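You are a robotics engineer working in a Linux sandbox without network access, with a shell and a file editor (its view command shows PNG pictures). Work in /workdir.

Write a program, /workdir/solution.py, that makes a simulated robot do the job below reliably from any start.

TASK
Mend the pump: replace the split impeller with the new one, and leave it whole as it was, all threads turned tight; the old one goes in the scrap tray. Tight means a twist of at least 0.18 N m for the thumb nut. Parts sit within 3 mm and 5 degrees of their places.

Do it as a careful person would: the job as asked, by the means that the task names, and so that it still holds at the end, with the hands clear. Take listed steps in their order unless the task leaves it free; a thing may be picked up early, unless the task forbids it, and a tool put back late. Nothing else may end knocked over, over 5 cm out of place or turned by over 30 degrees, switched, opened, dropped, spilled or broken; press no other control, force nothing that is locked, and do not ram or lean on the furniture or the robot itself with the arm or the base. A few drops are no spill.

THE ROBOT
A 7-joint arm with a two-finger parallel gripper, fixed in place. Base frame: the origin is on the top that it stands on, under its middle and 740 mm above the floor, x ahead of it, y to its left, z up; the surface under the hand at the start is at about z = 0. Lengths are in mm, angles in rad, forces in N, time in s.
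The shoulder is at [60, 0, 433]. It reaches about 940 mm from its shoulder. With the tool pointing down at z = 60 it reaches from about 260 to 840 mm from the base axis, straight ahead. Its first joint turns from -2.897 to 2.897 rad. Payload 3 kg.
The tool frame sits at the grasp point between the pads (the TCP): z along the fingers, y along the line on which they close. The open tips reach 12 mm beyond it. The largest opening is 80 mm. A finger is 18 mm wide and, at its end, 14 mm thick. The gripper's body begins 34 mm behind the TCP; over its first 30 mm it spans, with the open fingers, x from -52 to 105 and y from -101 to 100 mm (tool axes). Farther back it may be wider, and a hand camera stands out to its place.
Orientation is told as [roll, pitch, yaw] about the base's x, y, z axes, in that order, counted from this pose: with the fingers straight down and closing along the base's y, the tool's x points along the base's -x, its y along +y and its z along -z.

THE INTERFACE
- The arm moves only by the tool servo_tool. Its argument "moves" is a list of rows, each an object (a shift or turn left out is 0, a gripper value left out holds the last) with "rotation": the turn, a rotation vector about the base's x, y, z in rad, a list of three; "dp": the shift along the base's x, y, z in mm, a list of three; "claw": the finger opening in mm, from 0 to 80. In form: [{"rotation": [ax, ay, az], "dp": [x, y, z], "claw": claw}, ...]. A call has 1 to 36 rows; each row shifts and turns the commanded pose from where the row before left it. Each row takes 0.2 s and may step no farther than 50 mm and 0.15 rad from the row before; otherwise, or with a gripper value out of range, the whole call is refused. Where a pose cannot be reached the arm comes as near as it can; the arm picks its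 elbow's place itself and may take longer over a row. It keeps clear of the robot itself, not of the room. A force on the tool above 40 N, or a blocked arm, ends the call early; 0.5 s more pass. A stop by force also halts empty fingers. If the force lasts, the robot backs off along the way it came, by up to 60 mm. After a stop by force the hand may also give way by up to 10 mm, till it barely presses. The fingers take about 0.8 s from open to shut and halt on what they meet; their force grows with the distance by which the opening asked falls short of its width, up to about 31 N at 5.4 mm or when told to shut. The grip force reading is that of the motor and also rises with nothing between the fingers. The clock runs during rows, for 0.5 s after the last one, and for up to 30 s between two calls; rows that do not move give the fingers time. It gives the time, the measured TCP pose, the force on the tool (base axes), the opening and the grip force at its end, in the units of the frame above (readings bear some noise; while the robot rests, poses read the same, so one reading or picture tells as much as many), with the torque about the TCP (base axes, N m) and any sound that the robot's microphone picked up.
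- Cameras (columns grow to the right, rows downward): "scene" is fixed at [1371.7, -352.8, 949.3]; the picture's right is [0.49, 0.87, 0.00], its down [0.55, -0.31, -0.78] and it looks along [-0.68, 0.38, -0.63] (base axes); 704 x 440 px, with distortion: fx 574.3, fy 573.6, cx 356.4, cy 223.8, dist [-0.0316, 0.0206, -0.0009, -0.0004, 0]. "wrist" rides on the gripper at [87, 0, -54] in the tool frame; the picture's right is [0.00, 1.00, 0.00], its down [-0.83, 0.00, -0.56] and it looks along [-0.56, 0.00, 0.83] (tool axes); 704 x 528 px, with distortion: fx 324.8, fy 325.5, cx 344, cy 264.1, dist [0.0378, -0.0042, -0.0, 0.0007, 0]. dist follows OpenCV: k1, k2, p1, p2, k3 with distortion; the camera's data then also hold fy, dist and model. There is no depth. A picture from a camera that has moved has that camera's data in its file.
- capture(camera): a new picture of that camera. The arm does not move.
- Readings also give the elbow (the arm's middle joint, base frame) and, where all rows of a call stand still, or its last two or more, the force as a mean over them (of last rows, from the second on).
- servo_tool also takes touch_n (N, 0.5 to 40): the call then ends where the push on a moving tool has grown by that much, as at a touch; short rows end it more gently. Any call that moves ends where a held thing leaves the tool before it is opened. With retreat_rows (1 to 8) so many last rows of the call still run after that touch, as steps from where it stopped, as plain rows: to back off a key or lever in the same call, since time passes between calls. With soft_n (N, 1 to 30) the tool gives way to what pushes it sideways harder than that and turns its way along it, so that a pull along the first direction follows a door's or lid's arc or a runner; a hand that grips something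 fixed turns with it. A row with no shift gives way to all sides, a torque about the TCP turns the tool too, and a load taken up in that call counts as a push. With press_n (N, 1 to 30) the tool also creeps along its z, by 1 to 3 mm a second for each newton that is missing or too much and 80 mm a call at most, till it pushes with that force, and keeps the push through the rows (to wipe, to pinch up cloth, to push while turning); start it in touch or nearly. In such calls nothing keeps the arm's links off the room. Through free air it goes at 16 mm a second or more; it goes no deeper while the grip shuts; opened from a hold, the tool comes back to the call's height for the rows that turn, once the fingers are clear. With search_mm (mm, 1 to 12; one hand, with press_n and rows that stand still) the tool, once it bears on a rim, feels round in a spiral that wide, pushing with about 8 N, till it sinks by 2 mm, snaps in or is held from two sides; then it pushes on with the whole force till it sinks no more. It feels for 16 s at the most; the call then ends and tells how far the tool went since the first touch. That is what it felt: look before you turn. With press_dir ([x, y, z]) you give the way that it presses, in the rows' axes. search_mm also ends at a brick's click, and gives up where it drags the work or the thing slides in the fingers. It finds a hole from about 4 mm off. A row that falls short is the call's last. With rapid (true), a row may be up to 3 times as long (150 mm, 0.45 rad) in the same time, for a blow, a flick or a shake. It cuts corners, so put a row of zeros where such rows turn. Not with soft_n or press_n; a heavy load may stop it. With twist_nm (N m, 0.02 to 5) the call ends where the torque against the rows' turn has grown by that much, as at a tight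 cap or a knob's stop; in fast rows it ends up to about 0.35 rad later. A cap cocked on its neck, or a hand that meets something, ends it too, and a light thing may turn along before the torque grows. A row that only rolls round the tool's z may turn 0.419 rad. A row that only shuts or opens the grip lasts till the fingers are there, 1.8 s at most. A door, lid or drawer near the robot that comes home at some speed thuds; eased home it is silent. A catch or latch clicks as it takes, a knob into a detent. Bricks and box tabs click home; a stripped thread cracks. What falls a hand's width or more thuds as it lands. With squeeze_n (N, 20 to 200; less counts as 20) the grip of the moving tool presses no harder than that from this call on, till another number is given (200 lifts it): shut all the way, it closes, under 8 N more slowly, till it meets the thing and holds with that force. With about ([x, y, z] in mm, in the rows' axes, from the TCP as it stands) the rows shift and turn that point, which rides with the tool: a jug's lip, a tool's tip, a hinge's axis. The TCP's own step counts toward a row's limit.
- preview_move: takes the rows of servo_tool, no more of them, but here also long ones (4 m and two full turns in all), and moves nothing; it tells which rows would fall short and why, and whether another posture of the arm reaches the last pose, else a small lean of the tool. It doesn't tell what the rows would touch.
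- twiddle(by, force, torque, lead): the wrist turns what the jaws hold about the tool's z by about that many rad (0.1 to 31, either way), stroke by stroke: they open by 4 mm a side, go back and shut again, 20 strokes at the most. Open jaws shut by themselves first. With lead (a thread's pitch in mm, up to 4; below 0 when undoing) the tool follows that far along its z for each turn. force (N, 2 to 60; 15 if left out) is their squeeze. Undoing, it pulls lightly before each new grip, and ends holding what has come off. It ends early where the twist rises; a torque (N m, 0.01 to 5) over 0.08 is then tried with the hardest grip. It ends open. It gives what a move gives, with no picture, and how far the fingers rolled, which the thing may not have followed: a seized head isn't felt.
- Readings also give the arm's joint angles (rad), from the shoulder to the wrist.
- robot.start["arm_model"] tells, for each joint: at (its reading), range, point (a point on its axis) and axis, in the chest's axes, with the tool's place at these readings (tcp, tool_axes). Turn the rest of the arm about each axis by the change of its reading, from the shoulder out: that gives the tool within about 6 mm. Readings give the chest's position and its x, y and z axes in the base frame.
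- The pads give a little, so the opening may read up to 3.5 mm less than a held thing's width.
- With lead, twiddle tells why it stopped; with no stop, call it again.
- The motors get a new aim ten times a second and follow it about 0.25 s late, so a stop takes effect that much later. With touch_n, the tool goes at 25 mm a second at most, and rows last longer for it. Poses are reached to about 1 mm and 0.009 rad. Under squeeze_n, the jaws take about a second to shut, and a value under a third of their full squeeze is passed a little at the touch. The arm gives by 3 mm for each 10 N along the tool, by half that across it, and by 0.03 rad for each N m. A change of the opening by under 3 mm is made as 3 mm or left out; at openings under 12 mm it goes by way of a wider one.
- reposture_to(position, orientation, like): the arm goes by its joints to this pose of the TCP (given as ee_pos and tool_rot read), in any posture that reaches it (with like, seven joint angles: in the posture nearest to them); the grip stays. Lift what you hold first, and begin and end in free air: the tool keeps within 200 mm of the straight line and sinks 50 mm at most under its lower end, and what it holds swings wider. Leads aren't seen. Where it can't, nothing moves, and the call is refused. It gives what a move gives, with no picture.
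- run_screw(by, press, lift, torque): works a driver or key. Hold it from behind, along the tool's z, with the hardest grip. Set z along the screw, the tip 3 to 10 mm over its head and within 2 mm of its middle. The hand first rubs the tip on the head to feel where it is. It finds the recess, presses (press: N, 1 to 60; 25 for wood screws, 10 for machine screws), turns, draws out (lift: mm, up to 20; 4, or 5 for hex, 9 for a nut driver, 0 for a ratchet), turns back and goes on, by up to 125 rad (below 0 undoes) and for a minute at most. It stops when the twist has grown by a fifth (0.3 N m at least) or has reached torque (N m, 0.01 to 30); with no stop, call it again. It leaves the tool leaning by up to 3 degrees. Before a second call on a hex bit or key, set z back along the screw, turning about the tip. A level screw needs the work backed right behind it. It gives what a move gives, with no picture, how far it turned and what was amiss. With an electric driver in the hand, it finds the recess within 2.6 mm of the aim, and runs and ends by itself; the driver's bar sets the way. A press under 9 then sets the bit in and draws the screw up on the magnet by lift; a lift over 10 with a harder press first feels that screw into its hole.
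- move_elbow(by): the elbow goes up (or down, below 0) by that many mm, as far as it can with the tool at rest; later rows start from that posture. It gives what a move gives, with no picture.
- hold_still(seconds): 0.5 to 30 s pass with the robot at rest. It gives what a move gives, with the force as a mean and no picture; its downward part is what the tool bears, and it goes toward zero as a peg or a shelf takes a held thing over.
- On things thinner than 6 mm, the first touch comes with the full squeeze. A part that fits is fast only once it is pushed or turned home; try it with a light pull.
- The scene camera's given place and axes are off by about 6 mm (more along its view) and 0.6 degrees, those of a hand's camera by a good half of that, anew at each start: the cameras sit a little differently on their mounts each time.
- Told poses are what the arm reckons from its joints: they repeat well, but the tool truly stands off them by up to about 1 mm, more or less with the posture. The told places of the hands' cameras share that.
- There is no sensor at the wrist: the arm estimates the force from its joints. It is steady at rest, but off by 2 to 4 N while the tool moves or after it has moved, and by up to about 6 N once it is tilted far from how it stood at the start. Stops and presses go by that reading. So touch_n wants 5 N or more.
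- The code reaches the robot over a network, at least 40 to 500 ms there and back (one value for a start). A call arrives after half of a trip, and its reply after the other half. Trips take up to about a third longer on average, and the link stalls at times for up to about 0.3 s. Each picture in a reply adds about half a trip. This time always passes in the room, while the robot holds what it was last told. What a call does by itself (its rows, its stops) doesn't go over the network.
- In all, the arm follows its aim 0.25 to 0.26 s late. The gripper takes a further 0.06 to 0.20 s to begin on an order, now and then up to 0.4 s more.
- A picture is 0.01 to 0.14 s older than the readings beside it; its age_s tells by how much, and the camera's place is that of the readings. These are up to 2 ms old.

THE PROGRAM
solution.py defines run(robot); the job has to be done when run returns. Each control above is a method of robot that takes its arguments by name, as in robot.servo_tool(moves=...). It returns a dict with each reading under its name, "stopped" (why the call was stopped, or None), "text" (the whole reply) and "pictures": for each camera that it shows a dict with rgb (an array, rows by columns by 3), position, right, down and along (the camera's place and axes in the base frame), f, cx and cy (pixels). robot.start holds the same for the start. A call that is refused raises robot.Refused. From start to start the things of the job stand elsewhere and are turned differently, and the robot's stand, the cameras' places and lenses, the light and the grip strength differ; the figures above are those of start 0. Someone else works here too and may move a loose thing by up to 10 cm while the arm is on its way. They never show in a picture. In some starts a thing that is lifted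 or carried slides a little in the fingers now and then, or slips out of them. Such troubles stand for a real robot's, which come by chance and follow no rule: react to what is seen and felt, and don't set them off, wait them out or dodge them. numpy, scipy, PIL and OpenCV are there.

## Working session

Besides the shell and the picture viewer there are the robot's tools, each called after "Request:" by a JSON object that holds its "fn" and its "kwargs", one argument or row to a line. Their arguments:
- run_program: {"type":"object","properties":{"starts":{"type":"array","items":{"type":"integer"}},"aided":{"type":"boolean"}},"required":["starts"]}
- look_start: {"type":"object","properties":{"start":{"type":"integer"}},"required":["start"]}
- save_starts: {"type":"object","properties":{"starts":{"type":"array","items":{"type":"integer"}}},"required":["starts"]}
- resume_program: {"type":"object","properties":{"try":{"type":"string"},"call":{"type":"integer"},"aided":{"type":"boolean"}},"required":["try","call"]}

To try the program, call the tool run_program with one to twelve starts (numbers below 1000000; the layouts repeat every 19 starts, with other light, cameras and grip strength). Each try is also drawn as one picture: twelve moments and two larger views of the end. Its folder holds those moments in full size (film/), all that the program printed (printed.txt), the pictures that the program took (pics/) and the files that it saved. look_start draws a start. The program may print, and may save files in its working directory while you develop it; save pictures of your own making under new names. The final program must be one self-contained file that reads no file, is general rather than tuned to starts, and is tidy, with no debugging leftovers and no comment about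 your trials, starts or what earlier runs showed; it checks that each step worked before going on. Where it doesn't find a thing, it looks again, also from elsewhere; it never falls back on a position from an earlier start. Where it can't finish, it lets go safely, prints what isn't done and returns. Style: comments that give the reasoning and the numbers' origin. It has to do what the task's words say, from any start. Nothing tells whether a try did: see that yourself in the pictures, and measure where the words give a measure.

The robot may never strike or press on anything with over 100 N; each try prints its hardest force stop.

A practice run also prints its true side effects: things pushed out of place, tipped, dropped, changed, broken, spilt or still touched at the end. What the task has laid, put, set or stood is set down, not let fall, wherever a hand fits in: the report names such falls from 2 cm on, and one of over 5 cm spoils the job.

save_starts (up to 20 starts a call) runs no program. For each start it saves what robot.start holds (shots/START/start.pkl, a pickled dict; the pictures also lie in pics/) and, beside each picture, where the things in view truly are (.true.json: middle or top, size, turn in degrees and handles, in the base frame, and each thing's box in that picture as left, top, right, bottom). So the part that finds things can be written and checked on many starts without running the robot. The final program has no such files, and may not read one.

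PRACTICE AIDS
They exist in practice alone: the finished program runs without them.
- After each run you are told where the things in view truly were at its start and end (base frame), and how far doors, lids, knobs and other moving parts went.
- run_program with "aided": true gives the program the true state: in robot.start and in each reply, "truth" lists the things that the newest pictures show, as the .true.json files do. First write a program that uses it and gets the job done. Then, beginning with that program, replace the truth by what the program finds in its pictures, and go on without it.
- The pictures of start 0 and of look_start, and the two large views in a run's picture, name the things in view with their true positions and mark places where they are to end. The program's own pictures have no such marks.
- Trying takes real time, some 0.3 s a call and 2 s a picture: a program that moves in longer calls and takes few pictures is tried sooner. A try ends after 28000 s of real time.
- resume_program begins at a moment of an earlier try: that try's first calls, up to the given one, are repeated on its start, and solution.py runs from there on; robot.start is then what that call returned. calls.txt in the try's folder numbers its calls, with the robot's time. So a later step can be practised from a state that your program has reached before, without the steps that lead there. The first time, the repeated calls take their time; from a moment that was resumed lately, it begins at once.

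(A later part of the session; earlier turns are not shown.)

```bash
cd /workdir && sed -n 900,1250p solution.py
```

```text
    def __init__(self, robot):
        self.robot, self.arm = robot, Arm(robot)
        self.mount, self.wood = np.eye(4), None  # the hand camera's seat, and the table's tone in it
        self.pump = self.leaflet = None
        self.bare = self.top = None  # the cells of PLAN that are free, and those on the table
        self.crowding = None  # for each cell, how much room the hand lacks there to turn freely
        self.fixed = STAND.skin(12)  # points on all that is to stay where it is
        self.held = self.in_hand = None
        self.hunch = None  # the best guess of the last spot(), however poor
        # The fingertips reach 12 mm past the TCP. Each grip keeps them just clear of what lies below:
        # the cover's pipe (nuts), the cover's disc, the motor's top (chamber) and the vanes.
        self.nuts = [Part('thumb nut', NUT, RED, 0, stud @ upright(z=102), 12.5, (29.5, 26), (2, 17.2), rocks=15)
                     for stud in STUDS]
        self.cover = Part('inlet cover', COVER, CREAM, np.pi, upright(z=96), 18.5, (20, 26.5), (1, 52),
                          ear=14, ways=(15, 45, 75, 195, 225, 255))
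        self.chamber = Part('pump chamber', CHAMBER, GREY, 2 * np.pi, upright(z=70), 44.5, (22, 52), (4, 52),
                            ear=22, ways=(20, 45, 200, 225))
        self.old, self.new = (Part(name, impeller(colour), colour, 60 * DEG, upright(z=73), 13.4, (26.6, 14), (1, 36))
                              for name, colour in (('split impeller', BROWN), ('new impeller', PALE)))
        self.tray = Thing('scrap tray', TRAY, DARK, np.pi)
        self.things = self.nuts + [self.cover, self.chamber, self.old, self.new, self.tray]

    # ---- what is known

    def placed(self, without=None):
        return [thing for thing in self.things if not thing.lost and thing not in (without, self.held)]

    def load(self):
        """The held part's shape in the tool's frame."""
        return self.held.shape.at(self.in_hand) if self.held else NOTHING

    def known(self, without=None):
        """The shapes of all that is known, where it is."""
        shapes = [thing.shape.at(thing.pose) for thing in self.placed(without)] + [MOTOR.at(self.pump)]
        if self.leaflet is not None:
            shapes.append(LEAFLET.at(self.leaflet))
        if self.held is not without:
            shapes.append(self.load().at(self.arm.tool))
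        return sum(shapes, NOTHING)

    def obstacles(self, without=None):
        return np.vstack([self.fixed] + [apply(thing.pose, thing.skin) for thing in self.placed(without)])

    def is_on_pump(self, thing):
        return gap(thing.pose, self.pump) < 65 and thing.pose[2, 3] > 55

    def off_seat(self, part):
        """The part's pose, told from its seat."""
        return inverse(self.pump @ part.seat) @ part.pose

    def is_home(self, part):
        """Within the 3 mm and 5 degrees asked for, less what the pictures may be off. (Too low it can only seem.)"""
        off = self.off_seat(part)
        spin = abs(wrap(yaw_of(off), part.period)) if part.period else 0
        return np.hypot(*off[:2, 3]) < 2.3 and -3 < off[2, 3] < 2 and max(tilt_of(off), spin) < 4 * DEG

    def is_in_tray(self, thing):
        x, y, z = apply(inverse(self.tray.pose) @ thing.pose, thing.middle)
        return abs(x) < 52 and abs(y) < 37 and z < 28

    # ---- getting about

    def station(self, place):
        """The bearing of the nearest place over which the hand can turn freely."""
        cost = np.linalg.norm(PLAN[..., :2] - place[:2], axis=2) + 30 * self.crowding
        return bearing(PLAN[np.unravel_index(cost.argmin(), cost.shape)])

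    def routes(self, start, goal):
        """Ways up, across and down, the lowest first. The hand turns as it goes, or else only out in the open."""
        for height in np.arange(np.clip(max(start[2, 3], goal[2, 3]), 100, 400), 420, 20):
            ends = [raised(T, height - T[2, 3]) for T in (start, goal)]
            yield [start, *ends, goal]
            stops = [tool_at(*self.station(T[:3, 3]), *stance(T)[2:]) for T in ends]
            if max(map(gap, ends, stops)) > 20:
                yield [start, ends[0], *stops, ends[1], goal]

    def travel(self, goal):
        """Go to the goal by the first route that leaves 8 mm of extra room all the way, even if the load
        slides down by 7 mm. Across, hand and load stay above anything loose (a cotton reel is 56 mm
        tall), wherever it has been moved to. A load goes at 100 mm/s: should it slip out, it lands near by."""
        start, points, load = self.arm.tool, self.obstacles(), self.load() + self.load().at(upright(z=7))
        rated = []
        for route in self.routes(start, goal):
            legs = list(map(between, route, route[1:]))
            room = min(clearance(T, self.arm.opening, points, load) for T in sum(legs[1:-1], [route[1]]))
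            rated.append((room, legs))
            if room > 8:
                break
        room, legs = max(rated, key=lambda route: route[0])
        if room < min(CRAMPED, clearance(start, self.arm.opening, points)):
            raise Trouble('there is no free way for the hand')
        self.arm.follow(*legs, stride=20 if self.held else 40)

    def unwind(self):
        """The elbow wanders to one side as the arm works, and leaning the hand may turn the wrist over.
        Either ends with a joint at its stop. So once the third or the fifth joint has left its usual range, the
        posture is reset: high up, or from as high as the arm still gets, if that is above the pump."""
        if abs(self.arm.joints[2]) > 1.2 or abs(self.arm.joints[4]) > 1.4:
            top = tool_at(*self.station(self.arm.tool[:3, 3]), HIGH, TWIST_MIDDLE)
            try:
                self.travel(top)
            except Trouble:
                if self.arm.tool[2, 3] < LOW - 20:
                    raise
            self.arm.reset_posture(top)

    def look(self, hiding=NOTHING):
        """A picture of the hand's camera. Until its seat is known, the fingers may show 2.5 mm off."""
        picture = self.robot.capture(camera='wrist')['pictures']['wrist']
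        hand = fingers(self.arm.opening, 2.5 if self.pump is None else 1.5) + hiding
        view = View(picture, hand.at(self.arm.tool), self.mount, self.wood)
        if self.wood is not None:
            self.wood = view.wood
        return view

    def look_round(self, place, height):
        """Four pictures, a quarter turn of the hand apart; from higher up if the hand has no room to turn."""
        twists, points, (radius, direction) = [-1.55, 0.0, 1.57, 3.1], self.obstacles(), self.station(place)
        if twist_of(self.arm.tool) > TWIST_MIDDLE:
            twists.reverse()
        while height < HIGH and any(clearance(tool_at(radius, direction, height, twist), self.arm.opening, points,
                                              self.load()) < 10 for twist in np.arange(0, 6.3, 0.3)):
            height += 20
        views = []
        for twist in twists:
            self.travel(tool_at(radius, direction, height, twist))
            views.append(self.look(self.load()))
        return views

    # ---- the first look over the table

    def map_table(self, views):
        """The hand sweeps 125 mm as it turns. It needs that and some more from the robot's
        stand, and from the table's edge, where a wall may stand."""
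        self.bare, self.top = bare_table(views)
        room = np.minimum(ndimage.distance_transform_edt(self.top) * CELL, STAND.distance(PLAN + (0, 0, 50)))
        self.crowding = np.maximum(150 - room, 0) + np.abs(RADIUS - RADIUS.clip(NEAR, FAR))

    def stations(self):
        """Places 300 mm apart all over the table, as far as the arm reaches; the nearest first."""
        places = PLAN[::60, ::60][(self.top & (RADIUS > 200) & (RADIUS < 850))[::60, ::60]]
        return sorted(places, key=lambda place: np.linalg.norm(place - self.arm.tool[:3, 3]))

    def survey(self):
        """Find the pump, settle the camera's seat on it, and map the table."""
        arm, pictures = self.arm, self.robot.start['pictures']
        first = [View(pictures['scene']), View(pictures['wrist'], fingers(arm.opening, 2.5).at(arm.tool))]
        self.map_table(first)
        hints = [bearing(T[:3, 3]) for score, T in pump_guesses(first)[:1] if score > 0.35]
        # 70 mm off the pump's axis, so that these views and the near ones don't all turn about one line.
        hints = [tool_at(radius + (70 if radius < 470 else -70), direction, 0, 0)[:3, 3] for radius, direction in hints]
        for place in hints + self.stations():
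            views = self.look_round(place, HIGH)
            if any(score > 0.25 and self.calibrate([guess], views, np.geomspace(30, 2, 24))
                   for score, guess in pump_guesses(views)[:4]):
                self.wood = np.median([view.wood for view in views], axis=0)
                views += self.look_round(self.pump[:3, 3], 215)
                # Only the outlet and the arrow tell the pump's front from its back.
                if self.calibrate([self.pump, self.pump @ upright(yaw=np.pi)], views, np.geomspace(10, 1.5, 12)):
                    break
        else:
            raise Trouble('the pump was not found')
        for part in self.nuts + [self.cover, self.chamber, self.old]:
            part.pose, part.lost = self.pump @ part.seat, False
        newest = views
        for place in self.stations() + [None]:
            self.map_table(views)
            if self.leaflet is None:
                self.leaflet = find_leaflet(views, self.bare, self.top)
            missing = [thing for thing in (self.tray, self.new) if thing.lost and not self.spot(thing, newest)]
            if not missing:
                break
            if place is None:
                raise Trouble(f'the {missing[0].name} was not found')
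            newest = self.look_round(place, HIGH)
            views = views + newest
        others = clutter(views, self.known() + STAND + ARM_FOOT)
        # No part can lie where something else stands.
        self.top &= ~ndimage.binary_dilation(footprint(others[others[:, 2] > 20]), iterations=2)
        self.fixed = np.vstack([self.fixed, others, MOTOR.at(self.pump).skin(4)]
                               + ([] if self.leaflet is None else [LEAFLET.at(self.leaflet).skin(7)]))

    def calibrate(self, guesses, views, reaches):
        """Fit the whole pump and the camera's seat together. The seat is said to be off by some 3 mm
        (more along the view) and 0.3 degrees. A true fit finds 0.7 to 0.9 of the edges, a false one under 0.6."""
        fits = [fit(WHOLE_PUMP, T, (6, 6, 0.7, 0.002, 0.002, 0.08), views, reaches=reaches,
                    mount_spread=(2, 2, 4, 0.005, 0.005, 0.005)) for T in guesses]
        T, found, mount = max(fits, key=lambda item: item[1])
        if found > 0.62:
            self.pump, self.mount = T, self.mount @ mount
            for view in views:
                view.camera = view.camera @ mount
        return found > 0.62

    # ---- finding things again

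    def guesses(self, thing, views, known, fallen):
        """Likely poses of a thing, each with the spread of its fit. What has fallen may lie any way up
        (leaning on an edge, on its side, on its rim and head, on its head), on the pump too. Among so many
        poses only a steep view can tell, so it is looked for no farther off than the camera is high."""
        eye = np.mean([view.eye for view in views], axis=0)
        area = self.top & (np.linalg.norm(PLAN[..., :2] - eye[:2], axis=2) < (eye[2] if fallen else np.inf))
        tall = Shape([solid for solid in known.solids if solid.colour not in (BLUE, DARK)])  # all but plate and tray
        standing = outline_guesses(thing, thing.lies(), 0.7, area, views, known, tall)
        guesses = [(score, T, (4, 4, 0.7, 0.01, 0.01, 0.15)) for score, T in standing[:6]]
        if not fallen or thing is self.tray:
            return guesses
        alike = Shape([solid for solid in known.solids if solid.colour in (thing.colour, PALE)])
        over_pump = area & (np.linalg.norm(PLAN - self.pump[:3, 3], axis=2) < 55)
        floors = [(4, 4, area, tall), (thing.seat[2, 3], 12, over_pump, alike), (STUD_TIP, 12, over_pump, alike)]
        for floor, spread, area, blind in floors:
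            for tilt in (0, 25, 80, 140, 180):
                found = outline_guesses(thing, thing.lies(tilt, floor), spread, area, views, known, blind)
                guesses += [(score, T, (4, 4, spread, 0.15, 0.15, 0.15)) for score, T in found[:3]]
        # Outlines may miss a part that has fallen back onto the pump, or that was just seen on the table from afar.
        fallen_back = [(0.7, raised(self.pump @ thing.seat @ upright(yaw=spin), lift), (3, 3, 5, 0.1, 0.1, 0.15))
                       for lift in np.arange(0, thing.entry + 1, 6) if over_pump.any()
                       for spin in (np.arange(3) * 20 * DEG if 0 < thing.period < 2 else [0])]
        last_seen = [(0.5, thing.pose, (4, 4, 1, 0.05, 0.05, 0.1))] if thing.pose[2, 3] < 55 else []
        return best_first(guesses)[:24] + fallen_back + last_seen

    def spot(self, thing, views, fallen=False):
        """Search these views for a thing. A guess is rated by its outline, its edges and its colour together."""
        def rated(guesses):
            for score, T, spread in guesses:
                axes = pose(apply(T, thing.middle))
                T, found, _ = fit(thing.shape, T, spread, views, known, (8, 6, 4, 3, 2, 1.5), axes)
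                depth = -apply(T, thing.corners)[:, 2].min()
                if depth < 5:  # nothing reaches into the table
                    colour = colour_match(thing.shape.at(T), views, known)
                    yield found ** 2 * np.sqrt(score * colour), score, raised(T, max(depth, 0))

        known = self.known(thing)
        finds = best_first(rated(self.guesses(thing, views, known, fallen)))
        # A half-hidden outline tells where a small thing is, but not how it lies: then every way is tried there.
        doubts = [find for find in finds if fallen and thing.radius < 20 and finds[0][0] < 0.25 and find[0] > 0.04]
        for _, score, T in doubts[:1] + [find for find in doubts if gap(find[2], doubts[0][2]) > 40][:1]:
            middle = apply(T, thing.middle)
            finds += rated((score, shifted(lie, middle - apply(lie, thing.middle)), (4, 4, 4, 0.2, 0.2, 0.2))
                           for tilt in (25, 80, 140) for lie in thing.lies(tilt))
        merit, score, self.hunch = max(finds, key=lambda find: find[0], default=(0, 0, None))
        if merit < 0.13:  # the thing itself rates 0.15 to 0.6, look-alikes 0.11 at most
            return False
        # A fit mends a spin of a few degrees only, and nothing but the outlet tells the chamber's front from its back.
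        finds += rated((score, self.hunch @ upright(yaw=(spin + half) * DEG), (2, 2, 0.7, 0.01, 0.01, 0.1))
                       for spin in (-8, -4, 0, 4, 8) if thing.period
                       for half in ((0, 180) if thing is self.chamber else (0,)))
        _, _, best = best_first(finds)[0]
        if thing.pose is not None and thing.period:  # of the poses that look alike, keep the nearest to the last
            off = yaw_of(inverse(thing.pose) @ best)
            best = best @ upright(yaw=wrap(off, thing.period) - off)
        thing.pose, thing.lost = levelled(best) if tilt_of(best) < 3 * DEG else best, False
        return True

    def search(self, thing):
        """Look for a lost thing round the place where it was last, then from higher up, then all over the table.
        What is seen from high up gets a closer look. Things near it are looked over too: one may have been hit."""
        looks = [(thing.pose[:3, 3], LOW)] + [(place, HIGH) for place in [thing.pose[:3, 3]] + self.stations()]
        while looks:
            place, height = looks.pop(0)
            try:
                self.unwind()
                views = self.look_round(place, height)
            except Trouble:
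                continue
            if self.spot(thing, views, fallen=True) and height == LOW:
                for other in self.placed(thing):
                    near = gap(other.pose, self.arm.tool) < 200 and not self.is_on_pump(other)
                    if near and not self.sight(other, views):
                        self.spot(other, views, fallen=True)
                return views
            if height == HIGH and self.hunch is not None:
                looks.insert(0, (self.hunch[:3, 3], LOW))
            thing.lost = True
        raise DeadEnd(f'the {thing.name} cannot be found')

    def match(self, thing, views, guesses, spread, axes=None):
        """Fit a thing from each guess till one fits well. Returns the best pose, or None. Its colour
        is asked for only where there is doubt, because a near view may show mostly sheen or shade."""
        others, best = self.known(thing), (0.0, None)
        for guess in guesses:
            T, found, _ = fit(thing.shape, guess, spread, views, others, (10, 7, 5, 3, 2, 1.5), axes)
            if thing in (self.old, self.new):  # the fit may have caught the wrong side of a vane, 6 degrees off
                spun = [T @ upright(yaw=spin * DEG) for spin in (0, -6, 6)]
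                T, found, _ = max((fit(thing.shape, U, spread, views, others, (3, 2, 1.5), axes) for U in spun),
                                  key=lambda item: item[1])
            sure = found > 0.7 or thing is self.held
            if found > best[0] and (sure or colour_match(thing.shape.at(T), views, others) > 0.03):
                best = found, T
            if best[0] > 0.62:
                break
        return best[1] if best[0] > 0.42 else None

    def refit_pump(self, views):
        """The arm's told pose is off by up to 1 mm, and differently in each posture. So the pump is placed
        anew in each near picture, along with what sits on it."""
        riders = [thing for thing in self.placed() if self.is_on_pump(thing)]
        shape = sum((thing.shape.at(inverse(self.pump) @ thing.pose) for thing in riders), MOTOR)
        T, found, _ = fit(shape, self.pump, (1, 1, 0.4, 0.001, 0.001, 0.008), views,
                          self.load().at(self.arm.tool), (5, 4, 3, 2, 1.5))
        if found > 0.4:
            for thing in riders:
                thing.pose = levelled(T) @ inverse(self.pump) @ thing.pose
            self.pump = levelled(T)

    def sight(self, thing, views):
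        """Update the pose of a thing that ought to be in these near views. False if it isn't there."""
        if self.is_on_pump(thing):
            self.refit_pump(views)
            if self.is_home(thing):
                return True
        standing = tilt_of(thing.pose) < 3 * DEG
        spread = (3, 3, 0.2, 1e-3, 1e-3, 0.1) if standing else (3, 3, 0.5, 0.05, 0.05, 0.1)
        guesses = ([shifted(thing.pose, (x, y, 0)) for x, y in ((0, 0), (4, 0), (-4, 0), (0, 4), (0, -4))]
                   + [thing.pose @ upright(yaw=spin * DEG) for spin in (7, -7, 14, -14) if thing.period])
        T = self.match(thing, views, guesses, spread, pose(apply(thing.pose, thing.middle)))
        if T is not None:
            thing.pose = levelled(T) if standing else T
        return T is not None or self.spot(thing, views)

    def sight_held(self, view):
        """Update the held part's pose in the hand; False if it can't be made out. It stays midway
        between the pads, but may have slid along them, spun, or swung about the line between them.
        A swing of under 3 degrees is taken for the fit's error."""
        tool, part = self.arm.tool, self.held
        changes = [((0, 0, 0), 0, 0), ((0, 0, 5), 0, 0), ((4, 0, 0), 0, 0), ((-4, 0, 0), 0, 0), ((0, 0, 10), 0, 0),
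                   *(((0, 0, 2), swing, 0) for swing in (0.17, -0.17, 0.35, -0.35)),
                   *(((0, 0, 2), 0, spin) for spin in (0.2, -0.2, 0.4, -0.4) if part.period)]
        guesses = [tool @ pose(shift, (0, swing, 0)) @ self.in_hand @ upright(yaw=spin)
                   for shift, swing, spin in changes]
        T = self.match(part, [view], guesses, (2, 0.7, 3, 0.002, 0.05, 0.05), tool)
        if T is None:
            return False
        swing = turn_of(inverse(tool) @ T @ inverse(self.in_hand))[1]
        if abs(swing) < 3 * DEG:
            T, _, _ = fit(part.shape, tool @ pose(turn=(0, -swing, 0)) @ inverse(tool) @ T,
                          (0.5, 0.5, 1, 1e-3, 1e-3, 0.02), [view], self.known(part), (4, 3, 2, 1.5), tool)
        self.in_hand = inverse(tool) @ T
        return True


# --------------------------------------------------------------------------
# Handling the parts
# --------------------------------------------------------------------------

HOVER = 45.0  # from so high above its grip, the hand sees a whole part ahead of the fingers
TIGHT = 0.2  # N m: the 0.18 asked for, and the error of the idle reading


class Hands(Bench):
```

```bash
cd /workdir && sed -n 1250,1600p solution.py
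```

```text
class Hands(Bench):
    """Taking, carrying and putting down. Each step raises Trouble if it did not work."""

    def __init__(self, robot):
        super().__init__(robot)
        self.width = 26.0  # of the part that is being handled, where the fingers take it
        self.tried = []  # the poses in which a leaning hand has come at it in vain

    # ---- choosing poses

    def room_at(self, tool, width, points, spare=SPARE):
        """The room for the open hand to come in to this pose, along its fingers; far below zero if the arm can't
        reach it. A leaning hand may pass under something, so its way is checked closely, up to the pump's height."""
        if not within_reach(tool):
            return -100
        way = [tool, backed(tool, 20)]
        if lean_of(tool) > 3 * DEG:
            way += [backed(tool, 10), backed(tool, 32)] + [raised(backed(tool, HOVER), up) for up in range(0, 80, 10)]
        room = min(clearance(tool, width + spare, points[::20]), 12)  # a quick test, which spares most of the others
        for T in way:
            if room > CRAMPED:
                room = min(room, clearance(T, width + spare, points))
        return room

    def is_untried(self, tool):
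        return all(angle_between(tool, T) > 20 * DEG for T in self.tried)

    def roomiest(self, groups, points, allowed=lambda choice: True):
        """`groups` are lists of (choice, tool pose, width), the most wanted list first. Returns the best choice
        of the first list in which the hand has its room; failing that, the least cramped of all; or None."""
        def first_in_reach(options):
            options = islice((option for option in options if allowed(option[1])), 8)
            return next((choice for _, choice, tool in options if self.arm.can_reach(tool)), None)

        twist, cramped = twist_of(self.arm.tool), []
        for group in groups:
            rated = [(self.room_at(tool, width, points), choice, tool) for choice, tool, width in group]
            roomy = [option for option in rated if option[0] > 0]
            choice = first_in_reach(sorted(roomy, key=lambda option: abs(twist_of(option[2]) - twist) - option[0]))
            if choice is not None:
                return choice
            cramped += [option for option in rated if CRAMPED < option[0] <= 0]
        return first_in_reach(best_first(cramped))

    def choose_grasp(self, part, goals):
        """A straight grasp that also suits one of the poses that the part is to go to, if there is one. Else
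        the hand is pitched as little as gets it to the part, which may stand in a corner or have fallen over.
        After that come an ear, a slight hold with the pads' edges, and the ends of a small part. None if there
        is no room at all, or if the part has rolled under the pump's outlet or ears."""
        points, tilt = self.obstacles(part), tilt_of(part.pose)
        if not self.is_on_pump(part) and any(part.shape.at(raised(part.pose, up)).distance(points).min() < -3
                                             for up in range(40, 80, 10)):
            return None

        def lists():
            for wanted in (4, 0):
                yield [grasp for grasp in part.grasps(part.ways)
                       if any(self.room_at(goal @ grasp.pose, grasp.width, points) > wanted for goal in goals)]
            yield part.grasps(part.ways)
            full = [(0, back) for back in ((0, 3, 6) if tilt > 45 * DEG else (0,))]
            slight = list(product((0, 5.5, -5.5), (0, 4, 8)))  # the pads reach 9 mm to each side, and 12 mm on
            for by_ear, offsets in [(False, full)] + [(True, full)] * bool(part.ear) + [(False, slight)]:
                for pitch in np.arange(0, 181, 5) * DEG:
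                    if abs(pitch - tilt) < 55 * DEG:
                        yield part.grasps(range(0, 360, 5), pitch, offsets, by_ear)
            if part.radius < 20:
                yield from map(part.end_grasps, (4, 7, 10))

        groups = ([(grasp, part.pose @ grasp.pose, grasp.width) for grasp in grasps] for grasps in lists())
        return self.roomiest(groups, points,
                             lambda grasp: self.is_untried(part.pose @ grasp.pose) and part.allows(grasp))

    def pushes(self, part, points):
        """Ways to push a part along with a fingertip: the hand's opening, and its poses from first to last. Those come
        first that bring it farthest from all that is tall (110 mm off, the hand can turn any way) and from the pump."""
        space = ndimage.distance_transform_edt(self.top & ~footprint(points[points[:, 2] > 30])) * CELL
        worth = np.minimum(space, 110) + 0.5 * np.linalg.norm(PLAN - self.pump[:3, 3], axis=2) * (space > 0)
        skin, middle, ways = apply(part.pose, part.skin), apply(part.pose, [part.middle]), []
        for heading in np.arange(0, 360, 20) * DEG:
            way = np.array([np.cos(heading), np.sin(heading), 0])
            for length in range(10, 70, 10):
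                if part.shape.at(shifted(part.pose, way * length + (0, 0, 2))).distance(points).min() < -1:
                    break
                gain = worth[footprint(middle + way * length)][0] - worth[footprint(middle)][0]
                if gain > 5 and length % 30 == 0:
                    ways.append((gain, way, length))
        for _, way, length in best_first(ways):
            # The tip reaches `depth` down the part's side. It is that of both fingers, shut, or of either, wide open.
            for depth, (opening, y), pitch, yaw in product((14, 7), ((0, 0), (78, 47), (78, -47)),
                                                           (0, 15, -15, 30, -30, 45), range(0, 360, 15)):
                tool = upright(yaw=yaw * DEG) @ pose(turn=(0, pitch * DEG, 0)) @ FINGERS_DOWN
                tip = apply(tool, [(u, y + v, 12) for u in (-9.5, 9.5) for v in ((-7, 7) if y else (-15, 15))])
                upper = skin[skin[:, 2] > skin[:, 2].max() - depth]
                tool = shifted(tool, np.r_[(upper.mean(0) - tip.mean(0))[:2], upper[:, 2].min() - tip[:, 2].min()])
                behind = np.ptp(tip @ way) / 2 + upper.mean(0) @ way - (upper @ way).min() + 4
                yield opening, [shifted(tool, way * (run - behind)) for run in np.linspace(0, length + 4, 3)]

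    def choose_goal(self, lists, allowed=lambda goal: True):
        """Of these lists of poses for the held part, the pose that suits the hand best, or None."""
        groups = ([(goal, goal @ inverse(self.in_hand), self.width) for goal in goals] for goals in lists)
        return self.roomiest(groups, self.obstacles(), allowed)

    def choose_place(self, part, places):
        """A pose for the held part on one of these places: upright if the hand can manage, else as nearly so as
        it can. If it would not rock onto its foot from there, it is laid on its side, in such a way that a hand
        which leans 45 degrees toward its head can take it again and right it further."""
        def leads_on(goal):
            if part is self.old or tilt_of(goal) < (part.rocks + 3) * DEG:
                return True
            x, y, _ = apply(goal, (0, 0, part.head[0]))
            tool = upright(x, y, 25, np.arctan2(goal[1, 2], goal[0, 2])) @ pose(turn=(0, 45 * DEG, 0)) @ FINGERS_DOWN
            return self.room_at(tool, part.head[1], self.obstacles()) > 5 and self.arm.can_reach(tool)

        def lists(angles):
            """The part tilted by each angle about the line between the pads; last, as it hangs in the hand."""
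            tilts = [[inverse(self.in_hand) @ pose(turn=(0, side * DEG, 0)) for side in {a, -a}] for a in angles]
            return ([part.rested(upright(yaw=yaw * DEG) @ tool @ self.in_hand, place)
                     for yaw in range(0, 360, 20) for tool in tools]
                    for tools in tilts + [[FINGERS_DOWN]] for place in places)

        goal = self.choose_goal(lists(a for a in range(0, 145, 5) if not part.rocks < a < 80), leads_on)
        if goal is None:  # then any way will do, for now
            goal = self.choose_goal(lists(range(0, 181, 10)))
        if goal is None:
            raise DeadEnd(f'there is no room to put the {part.name} down')
        return goal

    def free_spots(self):
        """Places to set the held part aside, best first: near the pump, in easy reach, well clear of all
        else, and where the hand can turn freely. A hand that has to lean needs twice the room, and
        keeps beyond 470 mm, inside which the forearm stands so steeply that the wrist would turn over."""
        wanted, nearest = (85, NEAR) if lean_of(self.in_hand) < 20 * DEG else (170, 470)
        free = self.bare & ~footprint(np.vstack([apply(thing.pose, thing.skin) for thing in self.placed()]))
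        room = ndimage.distance_transform_edt(free) * CELL
        cost = (np.linalg.norm(PLAN - self.pump[:3, 3], axis=2) + 6 * np.maximum(wanted - room, 0)
                + 2 * self.crowding + 3 * np.abs(RADIUS - RADIUS.clip(nearest, 620)))
        if self.leaflet is not None:
            cost += 2 * np.maximum(150 - LEAFLET.at(self.leaflet).distance(PLAN), 0)
        cost[(room < 60) | (RADIUS < NEAR) | (RADIUS > FAR)] = np.inf  # the chamber's ears reach 49 mm out
        spots = []
        while len(spots) < 5 and np.isfinite(cost.min()):
            spots.append(PLAN[np.unravel_index(cost.argmin(), cost.shape)])
            cost[np.linalg.norm(PLAN - spots[-1], axis=2) < 70] = np.inf
        return spots

    # ---- taking

    def holds(self):
        """The pads give, so the opening reads up to 3.5 mm less than the part is wide."""
        return -4.5 < self.arm.opening - self.width < 2.5

    def check_grip(self, part):
        if not self.holds():
            raise Trouble(f'the {part.name} is not between the fingers')

    def nudge(self, part):
        """Push a part out of a corner where it can't be taken, and see where it has gone."""
        arm, points, skin = self.arm, self.obstacles(part), apply(part.pose, part.skin)
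        for opening, push in self.pushes(part, points):
            if (self.is_untried(push[0]) and all(self.room_at(T, opening, points, spare=0) > CRAMPED for T in push)
                    and self.room_at(push[0], opening, skin, spare=0) > 0 and arm.can_reach(push[0])):
                self.tried.append(push[0])
                arm.grip(opening)
                self.travel(backed(push[0], HOVER))
                if arm.feel(push[0], stride=4) < 3:
                    arm.feel(push[-1])
                arm.feel(backed(arm.tool, HOVER), stride=4, touch=20)
                part.lost = True
                return self.search(part)
        raise Trouble(f'there is no room to take the {part.name}')

    def reach(self, part, choose):
        """Bring the open fingers round the part, in the grasp that choose() gives. The part is looked at from
        above and again between the fingers, because someone may have moved it meanwhile."""
        def has_moved(by):
            return gap(before, part.pose) > by or angle_between(before, part.pose) > 12 * DEG

        arm = self.arm
        for _ in range(4):
            before, choice = part.pose, choose()
            if choice is None:
                self.nudge(part)
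                continue
            grasp, self.width = choice
            arm.grip(self.width + SPARE)
            self.travel(backed(part.pose @ grasp, HOVER))
            if not self.sight(part, [self.look()]):
                break
            if has_moved(6):
                continue
            arm.trim(kept_out(backed(part.pose @ grasp, HOVER - 15)))
            if lean_of(arm.tool) > 3 * DEG:
                self.tried.append(arm.tool)
            before, short = part.pose, arm.feel(part.pose @ grasp, stride=4)
            if short > 3 or not self.sight(part, [self.look()]) or has_moved(4):
                break
            return arm.trim(part.pose @ grasp)
        raise Trouble(f'the fingers did not get round the {part.name}')

    def loosen_cover(self):
        """The chamber may cling to the cover and come up with it. So the cover is lifted by 12 mm first, which
        leaves both on the studs. If the chamber is seen to follow, they are set back and let go: that parts them."""
        arm, down = self.arm, self.arm.tool
        lift = 12 - arm.feel(raised(down, 12), stride=4, touch=16)
        self.check_grip(self.cover)
        views, others = [self.look()], self.known(self.chamber)
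        stays, follows = (fit(CHAMBER, raised(self.chamber.pose, up), (0.7, 0.7, 0.7, 0.003, 0.003, 0.01),
                              views, others, (4, 3, 2, 1.5))[1] for up in (0, lift))
        if follows > stays + 0.1:  # the right one finds 0.7 to 0.9 of the edges, the wrong one under 0.5
            arm.feel(down)
            self.let_go(self.cover)
            raise Trouble('the chamber clings to the cover')

    def pick(self, part, goals):
        """Take a part and lift it, feeling for a snag till it is off its studs or shaft."""
        arm = self.arm
        self.reach(part, lambda: self.choose_grasp(part, goals))
        arm.grip(0)
        self.check_grip(part)
        if self.is_on_pump(part):
            clear = raised(arm.tool, max(part.entry + 6 - self.off_seat(part)[2, 3], 10))
        else:
            clear = backed(arm.tool, HOVER if lean_of(arm.tool) > 3 * DEG else 10)
        self.held, self.in_hand = part, inverse(arm.tool) @ part.pose
        if part is self.cover and self.is_on_pump(part):
            self.loosen_cover()
        if arm.feel(clear, stride=4, touch=16) > 4 and self.holds():
            self.let_go(part)
            raise Trouble(f'the {part.name} does not come up')
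        self.check_grip(part)
        self.tried = []

    # ---- putting down

    def carry(self, part, goal, above):
        """Bring the held part over the goal, and take a picture."""
        self.travel(raised(goal, above) @ inverse(self.in_hand))
        self.check_grip(part)
        return self.look()

    def let_go(self, part):
        """Take the push off the part, open, draw back, and look at it."""
        arm = self.arm
        part.pose, self.held = arm.tool @ self.in_hand, None
        arm.run([{'dp': [0, 0, 1.0]}, {'claw': self.width + SPARE}])
        arm.follow(between(arm.tool, backed(arm.tool, HOVER)))
        return [self.look()]

    def set_down(self, part, place):
        """Lower the held part onto the place below it, 1.5 mm farther than it should take, so that
        it can't drop. Returns pictures that show where it has come to rest."""
        arm, goal = self.arm, self.choose_place(part, [place])
        tool = goal @ inverse(self.in_hand)
        arm.follow(between(arm.tool, raised(tool, arm.tool[2, 3] - tool[2, 3])), [raised(tool, 14)], stride=20)
        arm.feel(raised(tool, -1.5))
        self.check_grip(part)
        views = self.let_go(part)
        part.pose = part.rested(levelled(goal), place)
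        part.lost = tilt_of(goal) > (part.rocks + 3) * DEG or not self.sight(part, views)
        return self.search(part) if part.lost else views

    def place_under(self, part, goal):
        return np.r_[apply(goal, part.middle)[:2], apply(goal, part.corners)[:, 2].min()]

    def is_clear(self, place, radius, colour, view):
        """Whether the floor round a place shows nothing but its own colour, but for specks of 200 mm^2 in all."""
        cells = PLAN[np.linalg.norm(PLAN[..., :2] - place[:2], axis=2) < radius] + (0, 0, place[2])
        return (looks_of(colour, cells, [view], self.load().at(self.arm.tool)) < 0.1).sum() * CELL ** 2 < 200

    def park(self, part):
        """Set the held part down on a free spot, having seen that nothing has been
        moved onto it. A spot at which anything goes wrong is not tried again."""
        for _ in range(4):
            goal = self.choose_place(part, self.free_spots())
            place, bare = self.place_under(part, goal), self.bare
            self.bare = bare & (np.linalg.norm(PLAN - place, axis=2) > 50)
            view = self.carry(part, goal, 70)
            self.sight_held(view)
            if self.is_clear(place, 50, WOOD, view):
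                self.set_down(part, place)
                self.bare = bare
                return
        raise Trouble(f'there is no free place for the {part.name}')

    def scrap(self, part):
        """Set the held part down in the tray, as near to its middle as the arm reaches."""
        tray = self.tray
        for _ in range(4):
            if tray.lost:
                self.search(tray)
            before = tray.pose
            # These keep an impeller 10 mm off the tray's walls.
            places = [(x, y, TRAY_FLOOR) for x in (0, -15, 15, -30, 30) for y in (0, -15, 15)]
            goal = self.choose_place(part, apply(before, sorted(places, key=np.linalg.norm)))
            view, place = self.carry(part, goal, 70), self.place_under(part, goal)
            self.sight_held(view)
            tray.lost = not self.sight(tray, [view]) or not self.is_clear(place, 25, DARK, view)
            if not tray.lost and gap(before, tray.pose) < 6:
                if not (self.sight(tray, self.set_down(part, place)) and self.is_in_tray(part)):
                    tray.lost = True
                    raise Trouble(f'the {part.name} is not in the tray')
                return
        raise Trouble('the tray is not where it was seen')

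    # ---- fitting

    def seats(self, part):
        """Where a part may sit. An impeller has six like ways; all else goes back just as it was."""
        return [self.pump @ part.seat @ upright(yaw=k * part.period) for k in range(6 if part is self.new else 1)]

    def offer(self, part, seat):
        """Line the held part up just over its studs or shaft; `seat` is in the pump's frame. Part and
        pump are seen in one picture, so what is wrong with the camera's place drops out."""
        arm = self.arm
        view = self.carry(part, self.pump @ seat, part.entry + 12)
        for _ in range(4):
            if not self.sight_held(view):
                raise Trouble(f'the {part.name} cannot be made out in the hand')
            self.refit_pump([view])
            goal = raised(self.pump @ seat, part.entry + 4) @ inverse(self.in_hand)
            if lean_of(goal) > 6 * DEG:
                raise Trouble(f'the {part.name} has swung in the fingers')
            far = gap(goal, arm.tool) > 1.5 or angle_between(goal, arm.tool) > 0.025
            arm.trim(goal)
            if not far:
                break
            view = self.look()

    def check_home(self, part, seat, views):
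        """See that a part which has been let go sits on its seat."""
        part.pose = self.pump @ seat
        self.refit_pump(views)
        guesses = [raised(self.pump @ seat, lift) for lift in (0, 4, 8)]
        T = self.match(part, views, guesses, (0.3, 0.3, 2, 0.005, 0.005, 0.05))
        if T is not None:
            part.pose = T
        if T is None or not self.is_home(part):
            raise Trouble(f'the {part.name} is not on its seat')

    def seat(self, part, seat):
        """Lower the held part over its studs or shaft. If it sticks, lift it and line it up anew."""
        arm = self.arm
        for _ in range(3):
            self.offer(part, seat)
            is_down = arm.sink(raised(self.pump @ seat, -1.5) @ inverse(self.in_hand), touch=14)
            self.check_grip(part)
            if is_down:
                return self.check_home(part, seat, self.let_go(part))
            arm.feel(raised(self.pump @ seat, part.entry + 7) @ inverse(self.in_hand), stride=4, touch=16)
        raise Trouble(f'the {part.name} does not go home')
```

```bash
cd /workdir; ls runs/*/log.txt | wc -l; f=$(ls runs/04[0-6]*/log.txt | tail -1); echo $f; grep -n -A40 "tighten(" $f | sed -n 1,50p | cut -c1-170; cat src/90_dev.py | head -60; cat build.sh
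```

```text
148
runs/046_start235/log.txt
534:    tighten(thumb nut, 5.49) call 228 t 505.0
535-      swing(thumb nut) -> (-0.82,2.39)
536-      >229  1 [0. 0. 0.]  -> [528.8, 272.8, 136.8] [0.009, -0.002, -0.285] w 42.8 F [0.6, -1.0, 0.7] Mz 0.12 q3 0.14 q5 -0.169 q7 0.929
537-      >230  3 [-0.3 -0.2 -0.1]  -> [527.7, 272.7, 134.2] [-0.005, -0.002, -0.293] w 42.8 F [1.5, -1.0, 0.1] Mz 0.1 q3 0.127 q5 -0.176 q7 0.948
538-      >231  3 [ 0.8 -0.1  2.5]  -> [528.9, 271.8, 136.7] [0.0, 0.003, -0.283] w 42.8 F [1.4, -0.3, -0.3] Mz 0.1 q3 0.138 q5 -0.169 q7 0.927
539-      >232  3 [-0.4  0.8  0. ]  -> [529.1, 273.0, 136.4] [0.0, 0.003, -0.283] w 42.8 F [1.3, -0.4, -0.2] Mz 0.17 q3 0.138 q5 -0.169 q7 0.929
540-      >233 hold_still 0 [0. 0. 0.] {'seconds': 2} -> [529.1, 273.0, 136.5] [0.0, 0.003, -0.283] w 42.8 F [1.3, -0.4, -0.2] Mz 0.16 q3 0.138 q5 -0.169 q7 0.929
541-        >234  9 [0. 0. 0.]  -> [528.6, 273.0, 136.5] [0.002, -0.002, 2.916] w 42.8 F [1.3, -0.8, -0.3] Mz 0.12 q3 0.689 q5 -0.838 q7 -1.824
542-        >235  10 [-0.1 -0.4 -0.3]  -> [529.2, 273.0, 136.2] [0.002, -0.004, -0.297] w 24.8 F [3.5, 0.5, 0.4] Mz 0.14 q3 0.119 q5 -0.155 q7 0.934
543-      stroke(thumb nut) -> 4.98
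544-        >236  10 [0. 0. 0.]  -> [528.6, 272.1, 136.4] [-0.001, 0.004, 2.922] w 42.8 F [0.5, 0.2, 0.2] Mz 0.02 q3 0.689 q5 -0.852 q7 -1.82
545-        >237  10 [-0.1  0.5 -0.7]  -> [529.6, 272.7, 135.6] [0.002, -0.002, -0.3] w 24.6 F [2.9, -2.0, 0.3] Mz 0.02 q3 0.12 q5 -0.159 q7 0.939
546-      stroke(thumb nut) -> 4.47
547-        >238  10 [0. 0. 0.]  -> [528.3, 273.3, 135.3] [-0.003, 0.0, 2.918] w 42.8 F [0.7, -1.6, -0.2] Mz 0.14 q3 0.698 q5 -0.855 q7 -1.817
548-        >239  10 [ 0.2 -0.7 -0.1]  -> [529.7, 272.8, 135.6] [0.006, -0.005, -0.296] w 24.8 F [3.4, 2.5, 1.4] Mz 0.09 q3 0.127 q5 -0.169 q7 0.942
549-      stroke(thumb nut) -> 3.96
550-        >240  10 [0. 0. 0.]  -> [528.1, 272.3, 134.9] [0.003, 0.004, 2.923] w 42.8 F [1.0, -0.6, 0.1] Mz -0.03 q3 0.684 q5 -0.848 q7 -1.822
551-        >241  10 [ 0.4  0.3 -0.2]  -> [528.8, 273.2, 134.8] [0.002, -0.005, -0.3] w 24.6 F [-1.2, -1.6, 2.7] Mz 0.11 q3 0.112 q5 -0.155 q7 0.939
552-      stroke(thumb nut) -> 3.45
553-        >242  10 [0. 0. 0.]  -> [529.3, 273.1, 134.2] [0.0, 0.0, 2.922] w 42.8 F [1.3, 0.3, 0.6] Mz 0.11 q3 0.695 q5 -0.855 q7 -1.82
554-        >243  10 [-0.8 -0.5 -0. ]  -> [529.5, 272.9, 135.1] [-0.002, -0.009, -0.299] w 24.8 F [5.4, 3.5, 0.6] Mz 0.05 q3 0.117 q5 -0.173 q7 0.951
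555-      stroke(thumb nut) -> 2.94
556-        >244  10 [0. 0. 0.]  -> [528.8, 272.0, 134.6] [0.002, -0.007, 2.926] w 42.8 F [1.3, -1.6, 0.4] Mz 0.03 q3 0.691 q5 -0.838 q7 -1.836
557-        >245  10 [-0.3  0.6 -0.9]  -> [530.6, 272.4, 132.9] [0.002, -0.002, -0.305] w 24.8 F [9.5, 1.2, 1.0] Mz 0.08 q3 0.119 q5 -0.161 q7 0.944
558-      stroke(thumb nut) -> 2.43
559-        >246  10 [0. 0. 0.]  -> [527.9, 272.9, 132.8] [0.0, 0.004, 2.925] w 42.8 F [0.8, -1.2, -0.8] Mz 0.1 q3 0.677 q5 -0.85 q7 -1.822
560-        >247  10 [ 0.6 -0.3  0.4]  -> [529.7, 272.9, 133.4] [0.002, -0.007, -0.304] w 24.8 F [3.7, 3.5, 1.3] Mz 0.08 q3 0.103 q5 -0.148 q7 0.937
561-      stroke(thumb nut) -> 1.93
562-        >248  10 [0. 0. 0.]  -> [528.3, 273.0, 133.0] [-0.005, 0.002, 2.932] w 42.8 F [0.4, 0.2, -0.8] Mz -0.01 q3 0.672 q5 -0.841 q7 -1.838
563-        >249  10 [ 0.2 -0.4 -0.4]  -> [529.2, 272.9, 132.5] [0.004, -0.009, -0.307] w 24.6 F [2.7, 2.2, 0.2] Mz 0.12 q3 0.093 q5 -0.134 q7 0.932
564-      stroke(thumb nut) -> 1.42
565-        >250  10 [0. 0. 0.]  -> [529.4, 272.4, 132.5] [0.007, -0.004, 2.925] w 42.8 F [0.4, -0.3, 1.4] Mz 0.04 q3 0.667 q5 -0.827 q7 -1.84
566-        >251  10 [-0.9  0.2 -0.4]  -> [529.9, 272.8, 132.3] [-0.002, -0.005, -0.293] w 24.8 F [6.0, 0.0, 1.2] Mz 0.06 q3 0.091 q5 -0.134 q7 0.918
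567-      stroke(thumb nut) -> 0.91
568-        >252  10 [0. 0. 0.]  -> [528.1, 272.6, 131.1] [-0.005, -0.003, 2.922] w 42.8 F [0.5, 0.0, -0.1] Mz 0.08 q3 0.661 q5 -0.827 q7 -1.836
569-        >253  10 [ 0.4 -0.   0.5]  -> [529.2, 273.0, 131.8] [0.001, 0.0, -0.304] w 24.6 F [4.6, 2.5, -0.1] Mz 0.03 q3 0.098 q5 -0.127 q7 0.92
570-      stroke(thumb nut) -> 0.40
571-        >254  10 [0. 0. 0.]  -> [528.5, 272.7, 131.8] [0.005, 0.005, 2.925] w 42.8 F [0.5, -0.3, 0.0] Mz 0.14 q3 0.654 q5 -0.834 q7 -1.829
572-        >255  3 [-0.  -0.1 -0.2]  -> [528.5, 273.1, 132.1] [-0.005, 0.0, 2.752] w 24.8 F [2.1, 4.1, 0.3] Mz 0.12 q3 0.632 q5 -0.796 q7 -1.684
573-        YAW 37.0 Mz 0.12
574-      stroke(thumb nut) -> 0.37
--
672:    tighten(thumb nut, 5.49) call 331 t 653.1
673-      swing(thumb nut) -> (-0.82,2.39)
674-      >332  1 [0. 0. 0.]  -> [471.8, 216.7, 136.8] [0.009, -0.012, -0.334] w 42.8 F [0.5, -0.5, 0.2] Mz 0.09 q3 0.066 q5 -0.115 q7 0.904
675-      >333  3 [ 0.5 -1.2  0.2]  -> [472.1, 213.4, 134.7] [0.0, 0.005, -0.333] w 42.8 F [0.5, -0.4, 0.0] Mz 0.11 q3 0.079 q5 -0.103 q7 0.885
676-      >334  3 [0.2 2.1 2.3]  -> [472.7, 215.7, 136.8] [0.0, 0.005, -0.333] w 42.8 F [0.4, -1.1, -0.5] Mz 0.03 q3 0.08 q5 -0.103 q7 0.888
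677-      >335 hold_still 0 [0. 0. 0.] {'seconds': 2} -> [472.7, 215.7, 136.7] [0.0, 0.005, -0.333] w 42.8 F [0.4, -1.0, -0.5] Mz 0.04 q3 0.08 q5 -0.103 q7 0.887
678-        >336  9 [0. 0. 0.]  -> [473.0, 215.7, 136.7] [0.0, 0.002, 2.869] w 42.8 F [-0.3, 0.3, -0.5] Mz 0.03 q3 0.637 q5 -0.841 q7 -1.787
679-        >337  10 [-0.7 -0.2 -0.2]  -> [472.4, 216.5, 136.0] [0.0, -0.005, -0.342] w 24.6 F [2.8, 3.4, 0.2] Mz 0.09 q3 0.049 q5 -0.087 q7 0.892


# ======================= DEVELOPMENT LOGGING ONLY =======================
import pickle, time, traceback, functools
_L = open('log.txt', 'w'); _S = dict(depth=0, n=0, truth=[], job=None, calls=0, time=0)
np.set_printoptions(precision=2, suppress=True, linewidth=250)
def _log(*a): print('  ' * _S['depth'] + ' '.join(str(x) for x in a), file=_L, flush=True)
def _p(T): return 'None' if T is None else f"{T[:3,3].round(1)} yaw {yaw_of(T)/DEG:.1f} tilt {tilt_of(T)/DEG:.1f}"
def _short(a):
    if isinstance(a, Thing): return a.name
    if isinstance(a, Grasp): return f'{_p(a.pose)} w {a.width}'
    if isinstance(a, np.ndarray) and a.shape == (4, 4): return _p(a)
    if isinstance(a, (float, np.floating)): return f'{a:.2f}'
    if isinstance(a, (list, tuple)): return '(' + ','.join(_short(x) for x in a[:3]) + ')' if len(a) < 4 else f'[{len(a)}]'
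    if isinstance(a, (int, str, bool, np.bool_, type(None))): return str(a)
    return '.'
def _trace(cls, name, quiet=False):
    f = getattr(cls, name)
    @functools.wraps(f)
    def g(self, *a, **k):
        if not quiet: _log(f'{name}({", ".join(_short(x) for x in a)}) call {_S["calls"]} t {_S["time"]}')
        _S['depth'] += 1
        try: r = f(self, *a, **k)
        except Trouble as e:
            if not getattr(e, 'told', 0): _log('!! TROUBLE', e); e.told = 1
            raise
        finally: _S['depth'] -= 1
        if quiet: _log(f'{name}({", ".join(_short(x) for x in a[:1])}) ->', _short(r))
        return r
    setattr(cls, name, g)
for _n in 'survey search nudge reach pick carry let_go set_down park scrap offer check_home seat unscrew screw_on tighten take_off throw_out put_on back_off inspect leave'.split(): _trace(Job, _n)
for _n in 'stroke match choose_goal choose_grasp swing calibrate is_clear'.split(): _trace(Job, _n, True)
_fit = fit
def fit(shape, guess, spread, views, *a, **k):
    r = _fit(shape, guess, spread, views, *a, **k)
    if not _S.get('finding'): _log(f'~fit {r[1]:.2f} moved {(r[0]-guess)[:3,3].round(1)} {(turn_of(r[0]@inverse(guess))/DEG).round(1)}')
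    return r
_spot = Bench.spot
def _spot2(self, thing, views, fallen=False):
    _S['finding'] = 1; t = time.process_time(); r = _spot(self, thing, views, fallen); _S['finding'] = 0
    _log(f'SPOT {thing.name} views {len(views)} fallen {fallen} ->', r, _p(thing.pose) if r else '', f'cpu {time.process_time()-t:.1f}',
         *[f"| T {x['centre']} yaw {x['yaw']} tilt {x.get('tilt')}" for x in _S['truth'] or [] if x['name'] == thing.name and 'centre' in x]); return r
Bench.spot = _spot2
_look = Bench.look
def _look2(self, *a):
    v = _look(self, *a); _S['n'] += 1
    pic = dict(_S['pic']); ok, png = cv2.imencode('.png', pic.pop('rgb'))
    pickle.dump(dict(pic=pic, png=png, tool=self.arm.tool, w=self.arm.opening, mount=self.mount, wood=self.wood, truth=_S['truth'], pump=self.pump, leaflet=self.leaflet,
                     things=[(t.name, t.pose, t.lost) for t in self.things], held=self.things.index(self.held) if self.held else None, in_hand=self.in_hand), open(f'v{_S["n"]:03d}.pkl', 'wb'))
    tcp = self.arm.tool[:3, 3]
    near = sorted([t for t in _S['truth'] or [] if 'centre' in t], key=lambda t: np.linalg.norm(np.array(t['centre']) - tcp))[:1]
    _log(f'LOOK {_S["n"]} (call {_S["calls"]})', *[f"T: {t['name']} {t['centre'][:2]} z {t.get('foot_top_z')} yaw {t['yaw']} tilt {t.get('tilt')}" for t in near])
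    return v
Bench.look = _look2
_held = Bench.sight_held
def _held2(self, view):
    a = self.in_hand; r = _held(self, view); b = self.in_hand
    _log('IN HAND', b[:3, 3].round(1), 'change', (b - a)[:3, 3].round(1), (turn_of(b @ inverse(a)) / DEG).round(1)); return r
Bench.sight_held = _held2
DROPS = 0
#!/bin/sh
cd /workdir
if [ "$1" = final ]; then cat src/[1-8]*.py > solution.py; else cat src/*.py > solution.py; fi
python3 -m py_compile solution.py && wc -l solution.py; rm -rf __pycache__; date
```

```bash
cd /workdir && cat runs/04[89]*/printed.txt runs/05[0-3]*/printed.txt runs/0[34]*_start10*/printed.txt 2>/dev/null | grep -o "tight, at [0-9.]*" | awk '{print $3}' | sort -n | tr '\n' ' '; echo; grep -l "does not get tight" runs/*/printed.txt
```

```text
0.21 0.21 0.22 0.23 0.24 0.26 0.26 0.28 0.29 0.32 0.33 0.33 0.33 0.33 0.33 0.33 0.34 0.35 0.37 0.39 0.40 0.44 0.48 0.49 0.52 0.64 
runs/022_start4/printed.txt
runs/053_start1043/printed.txt
```

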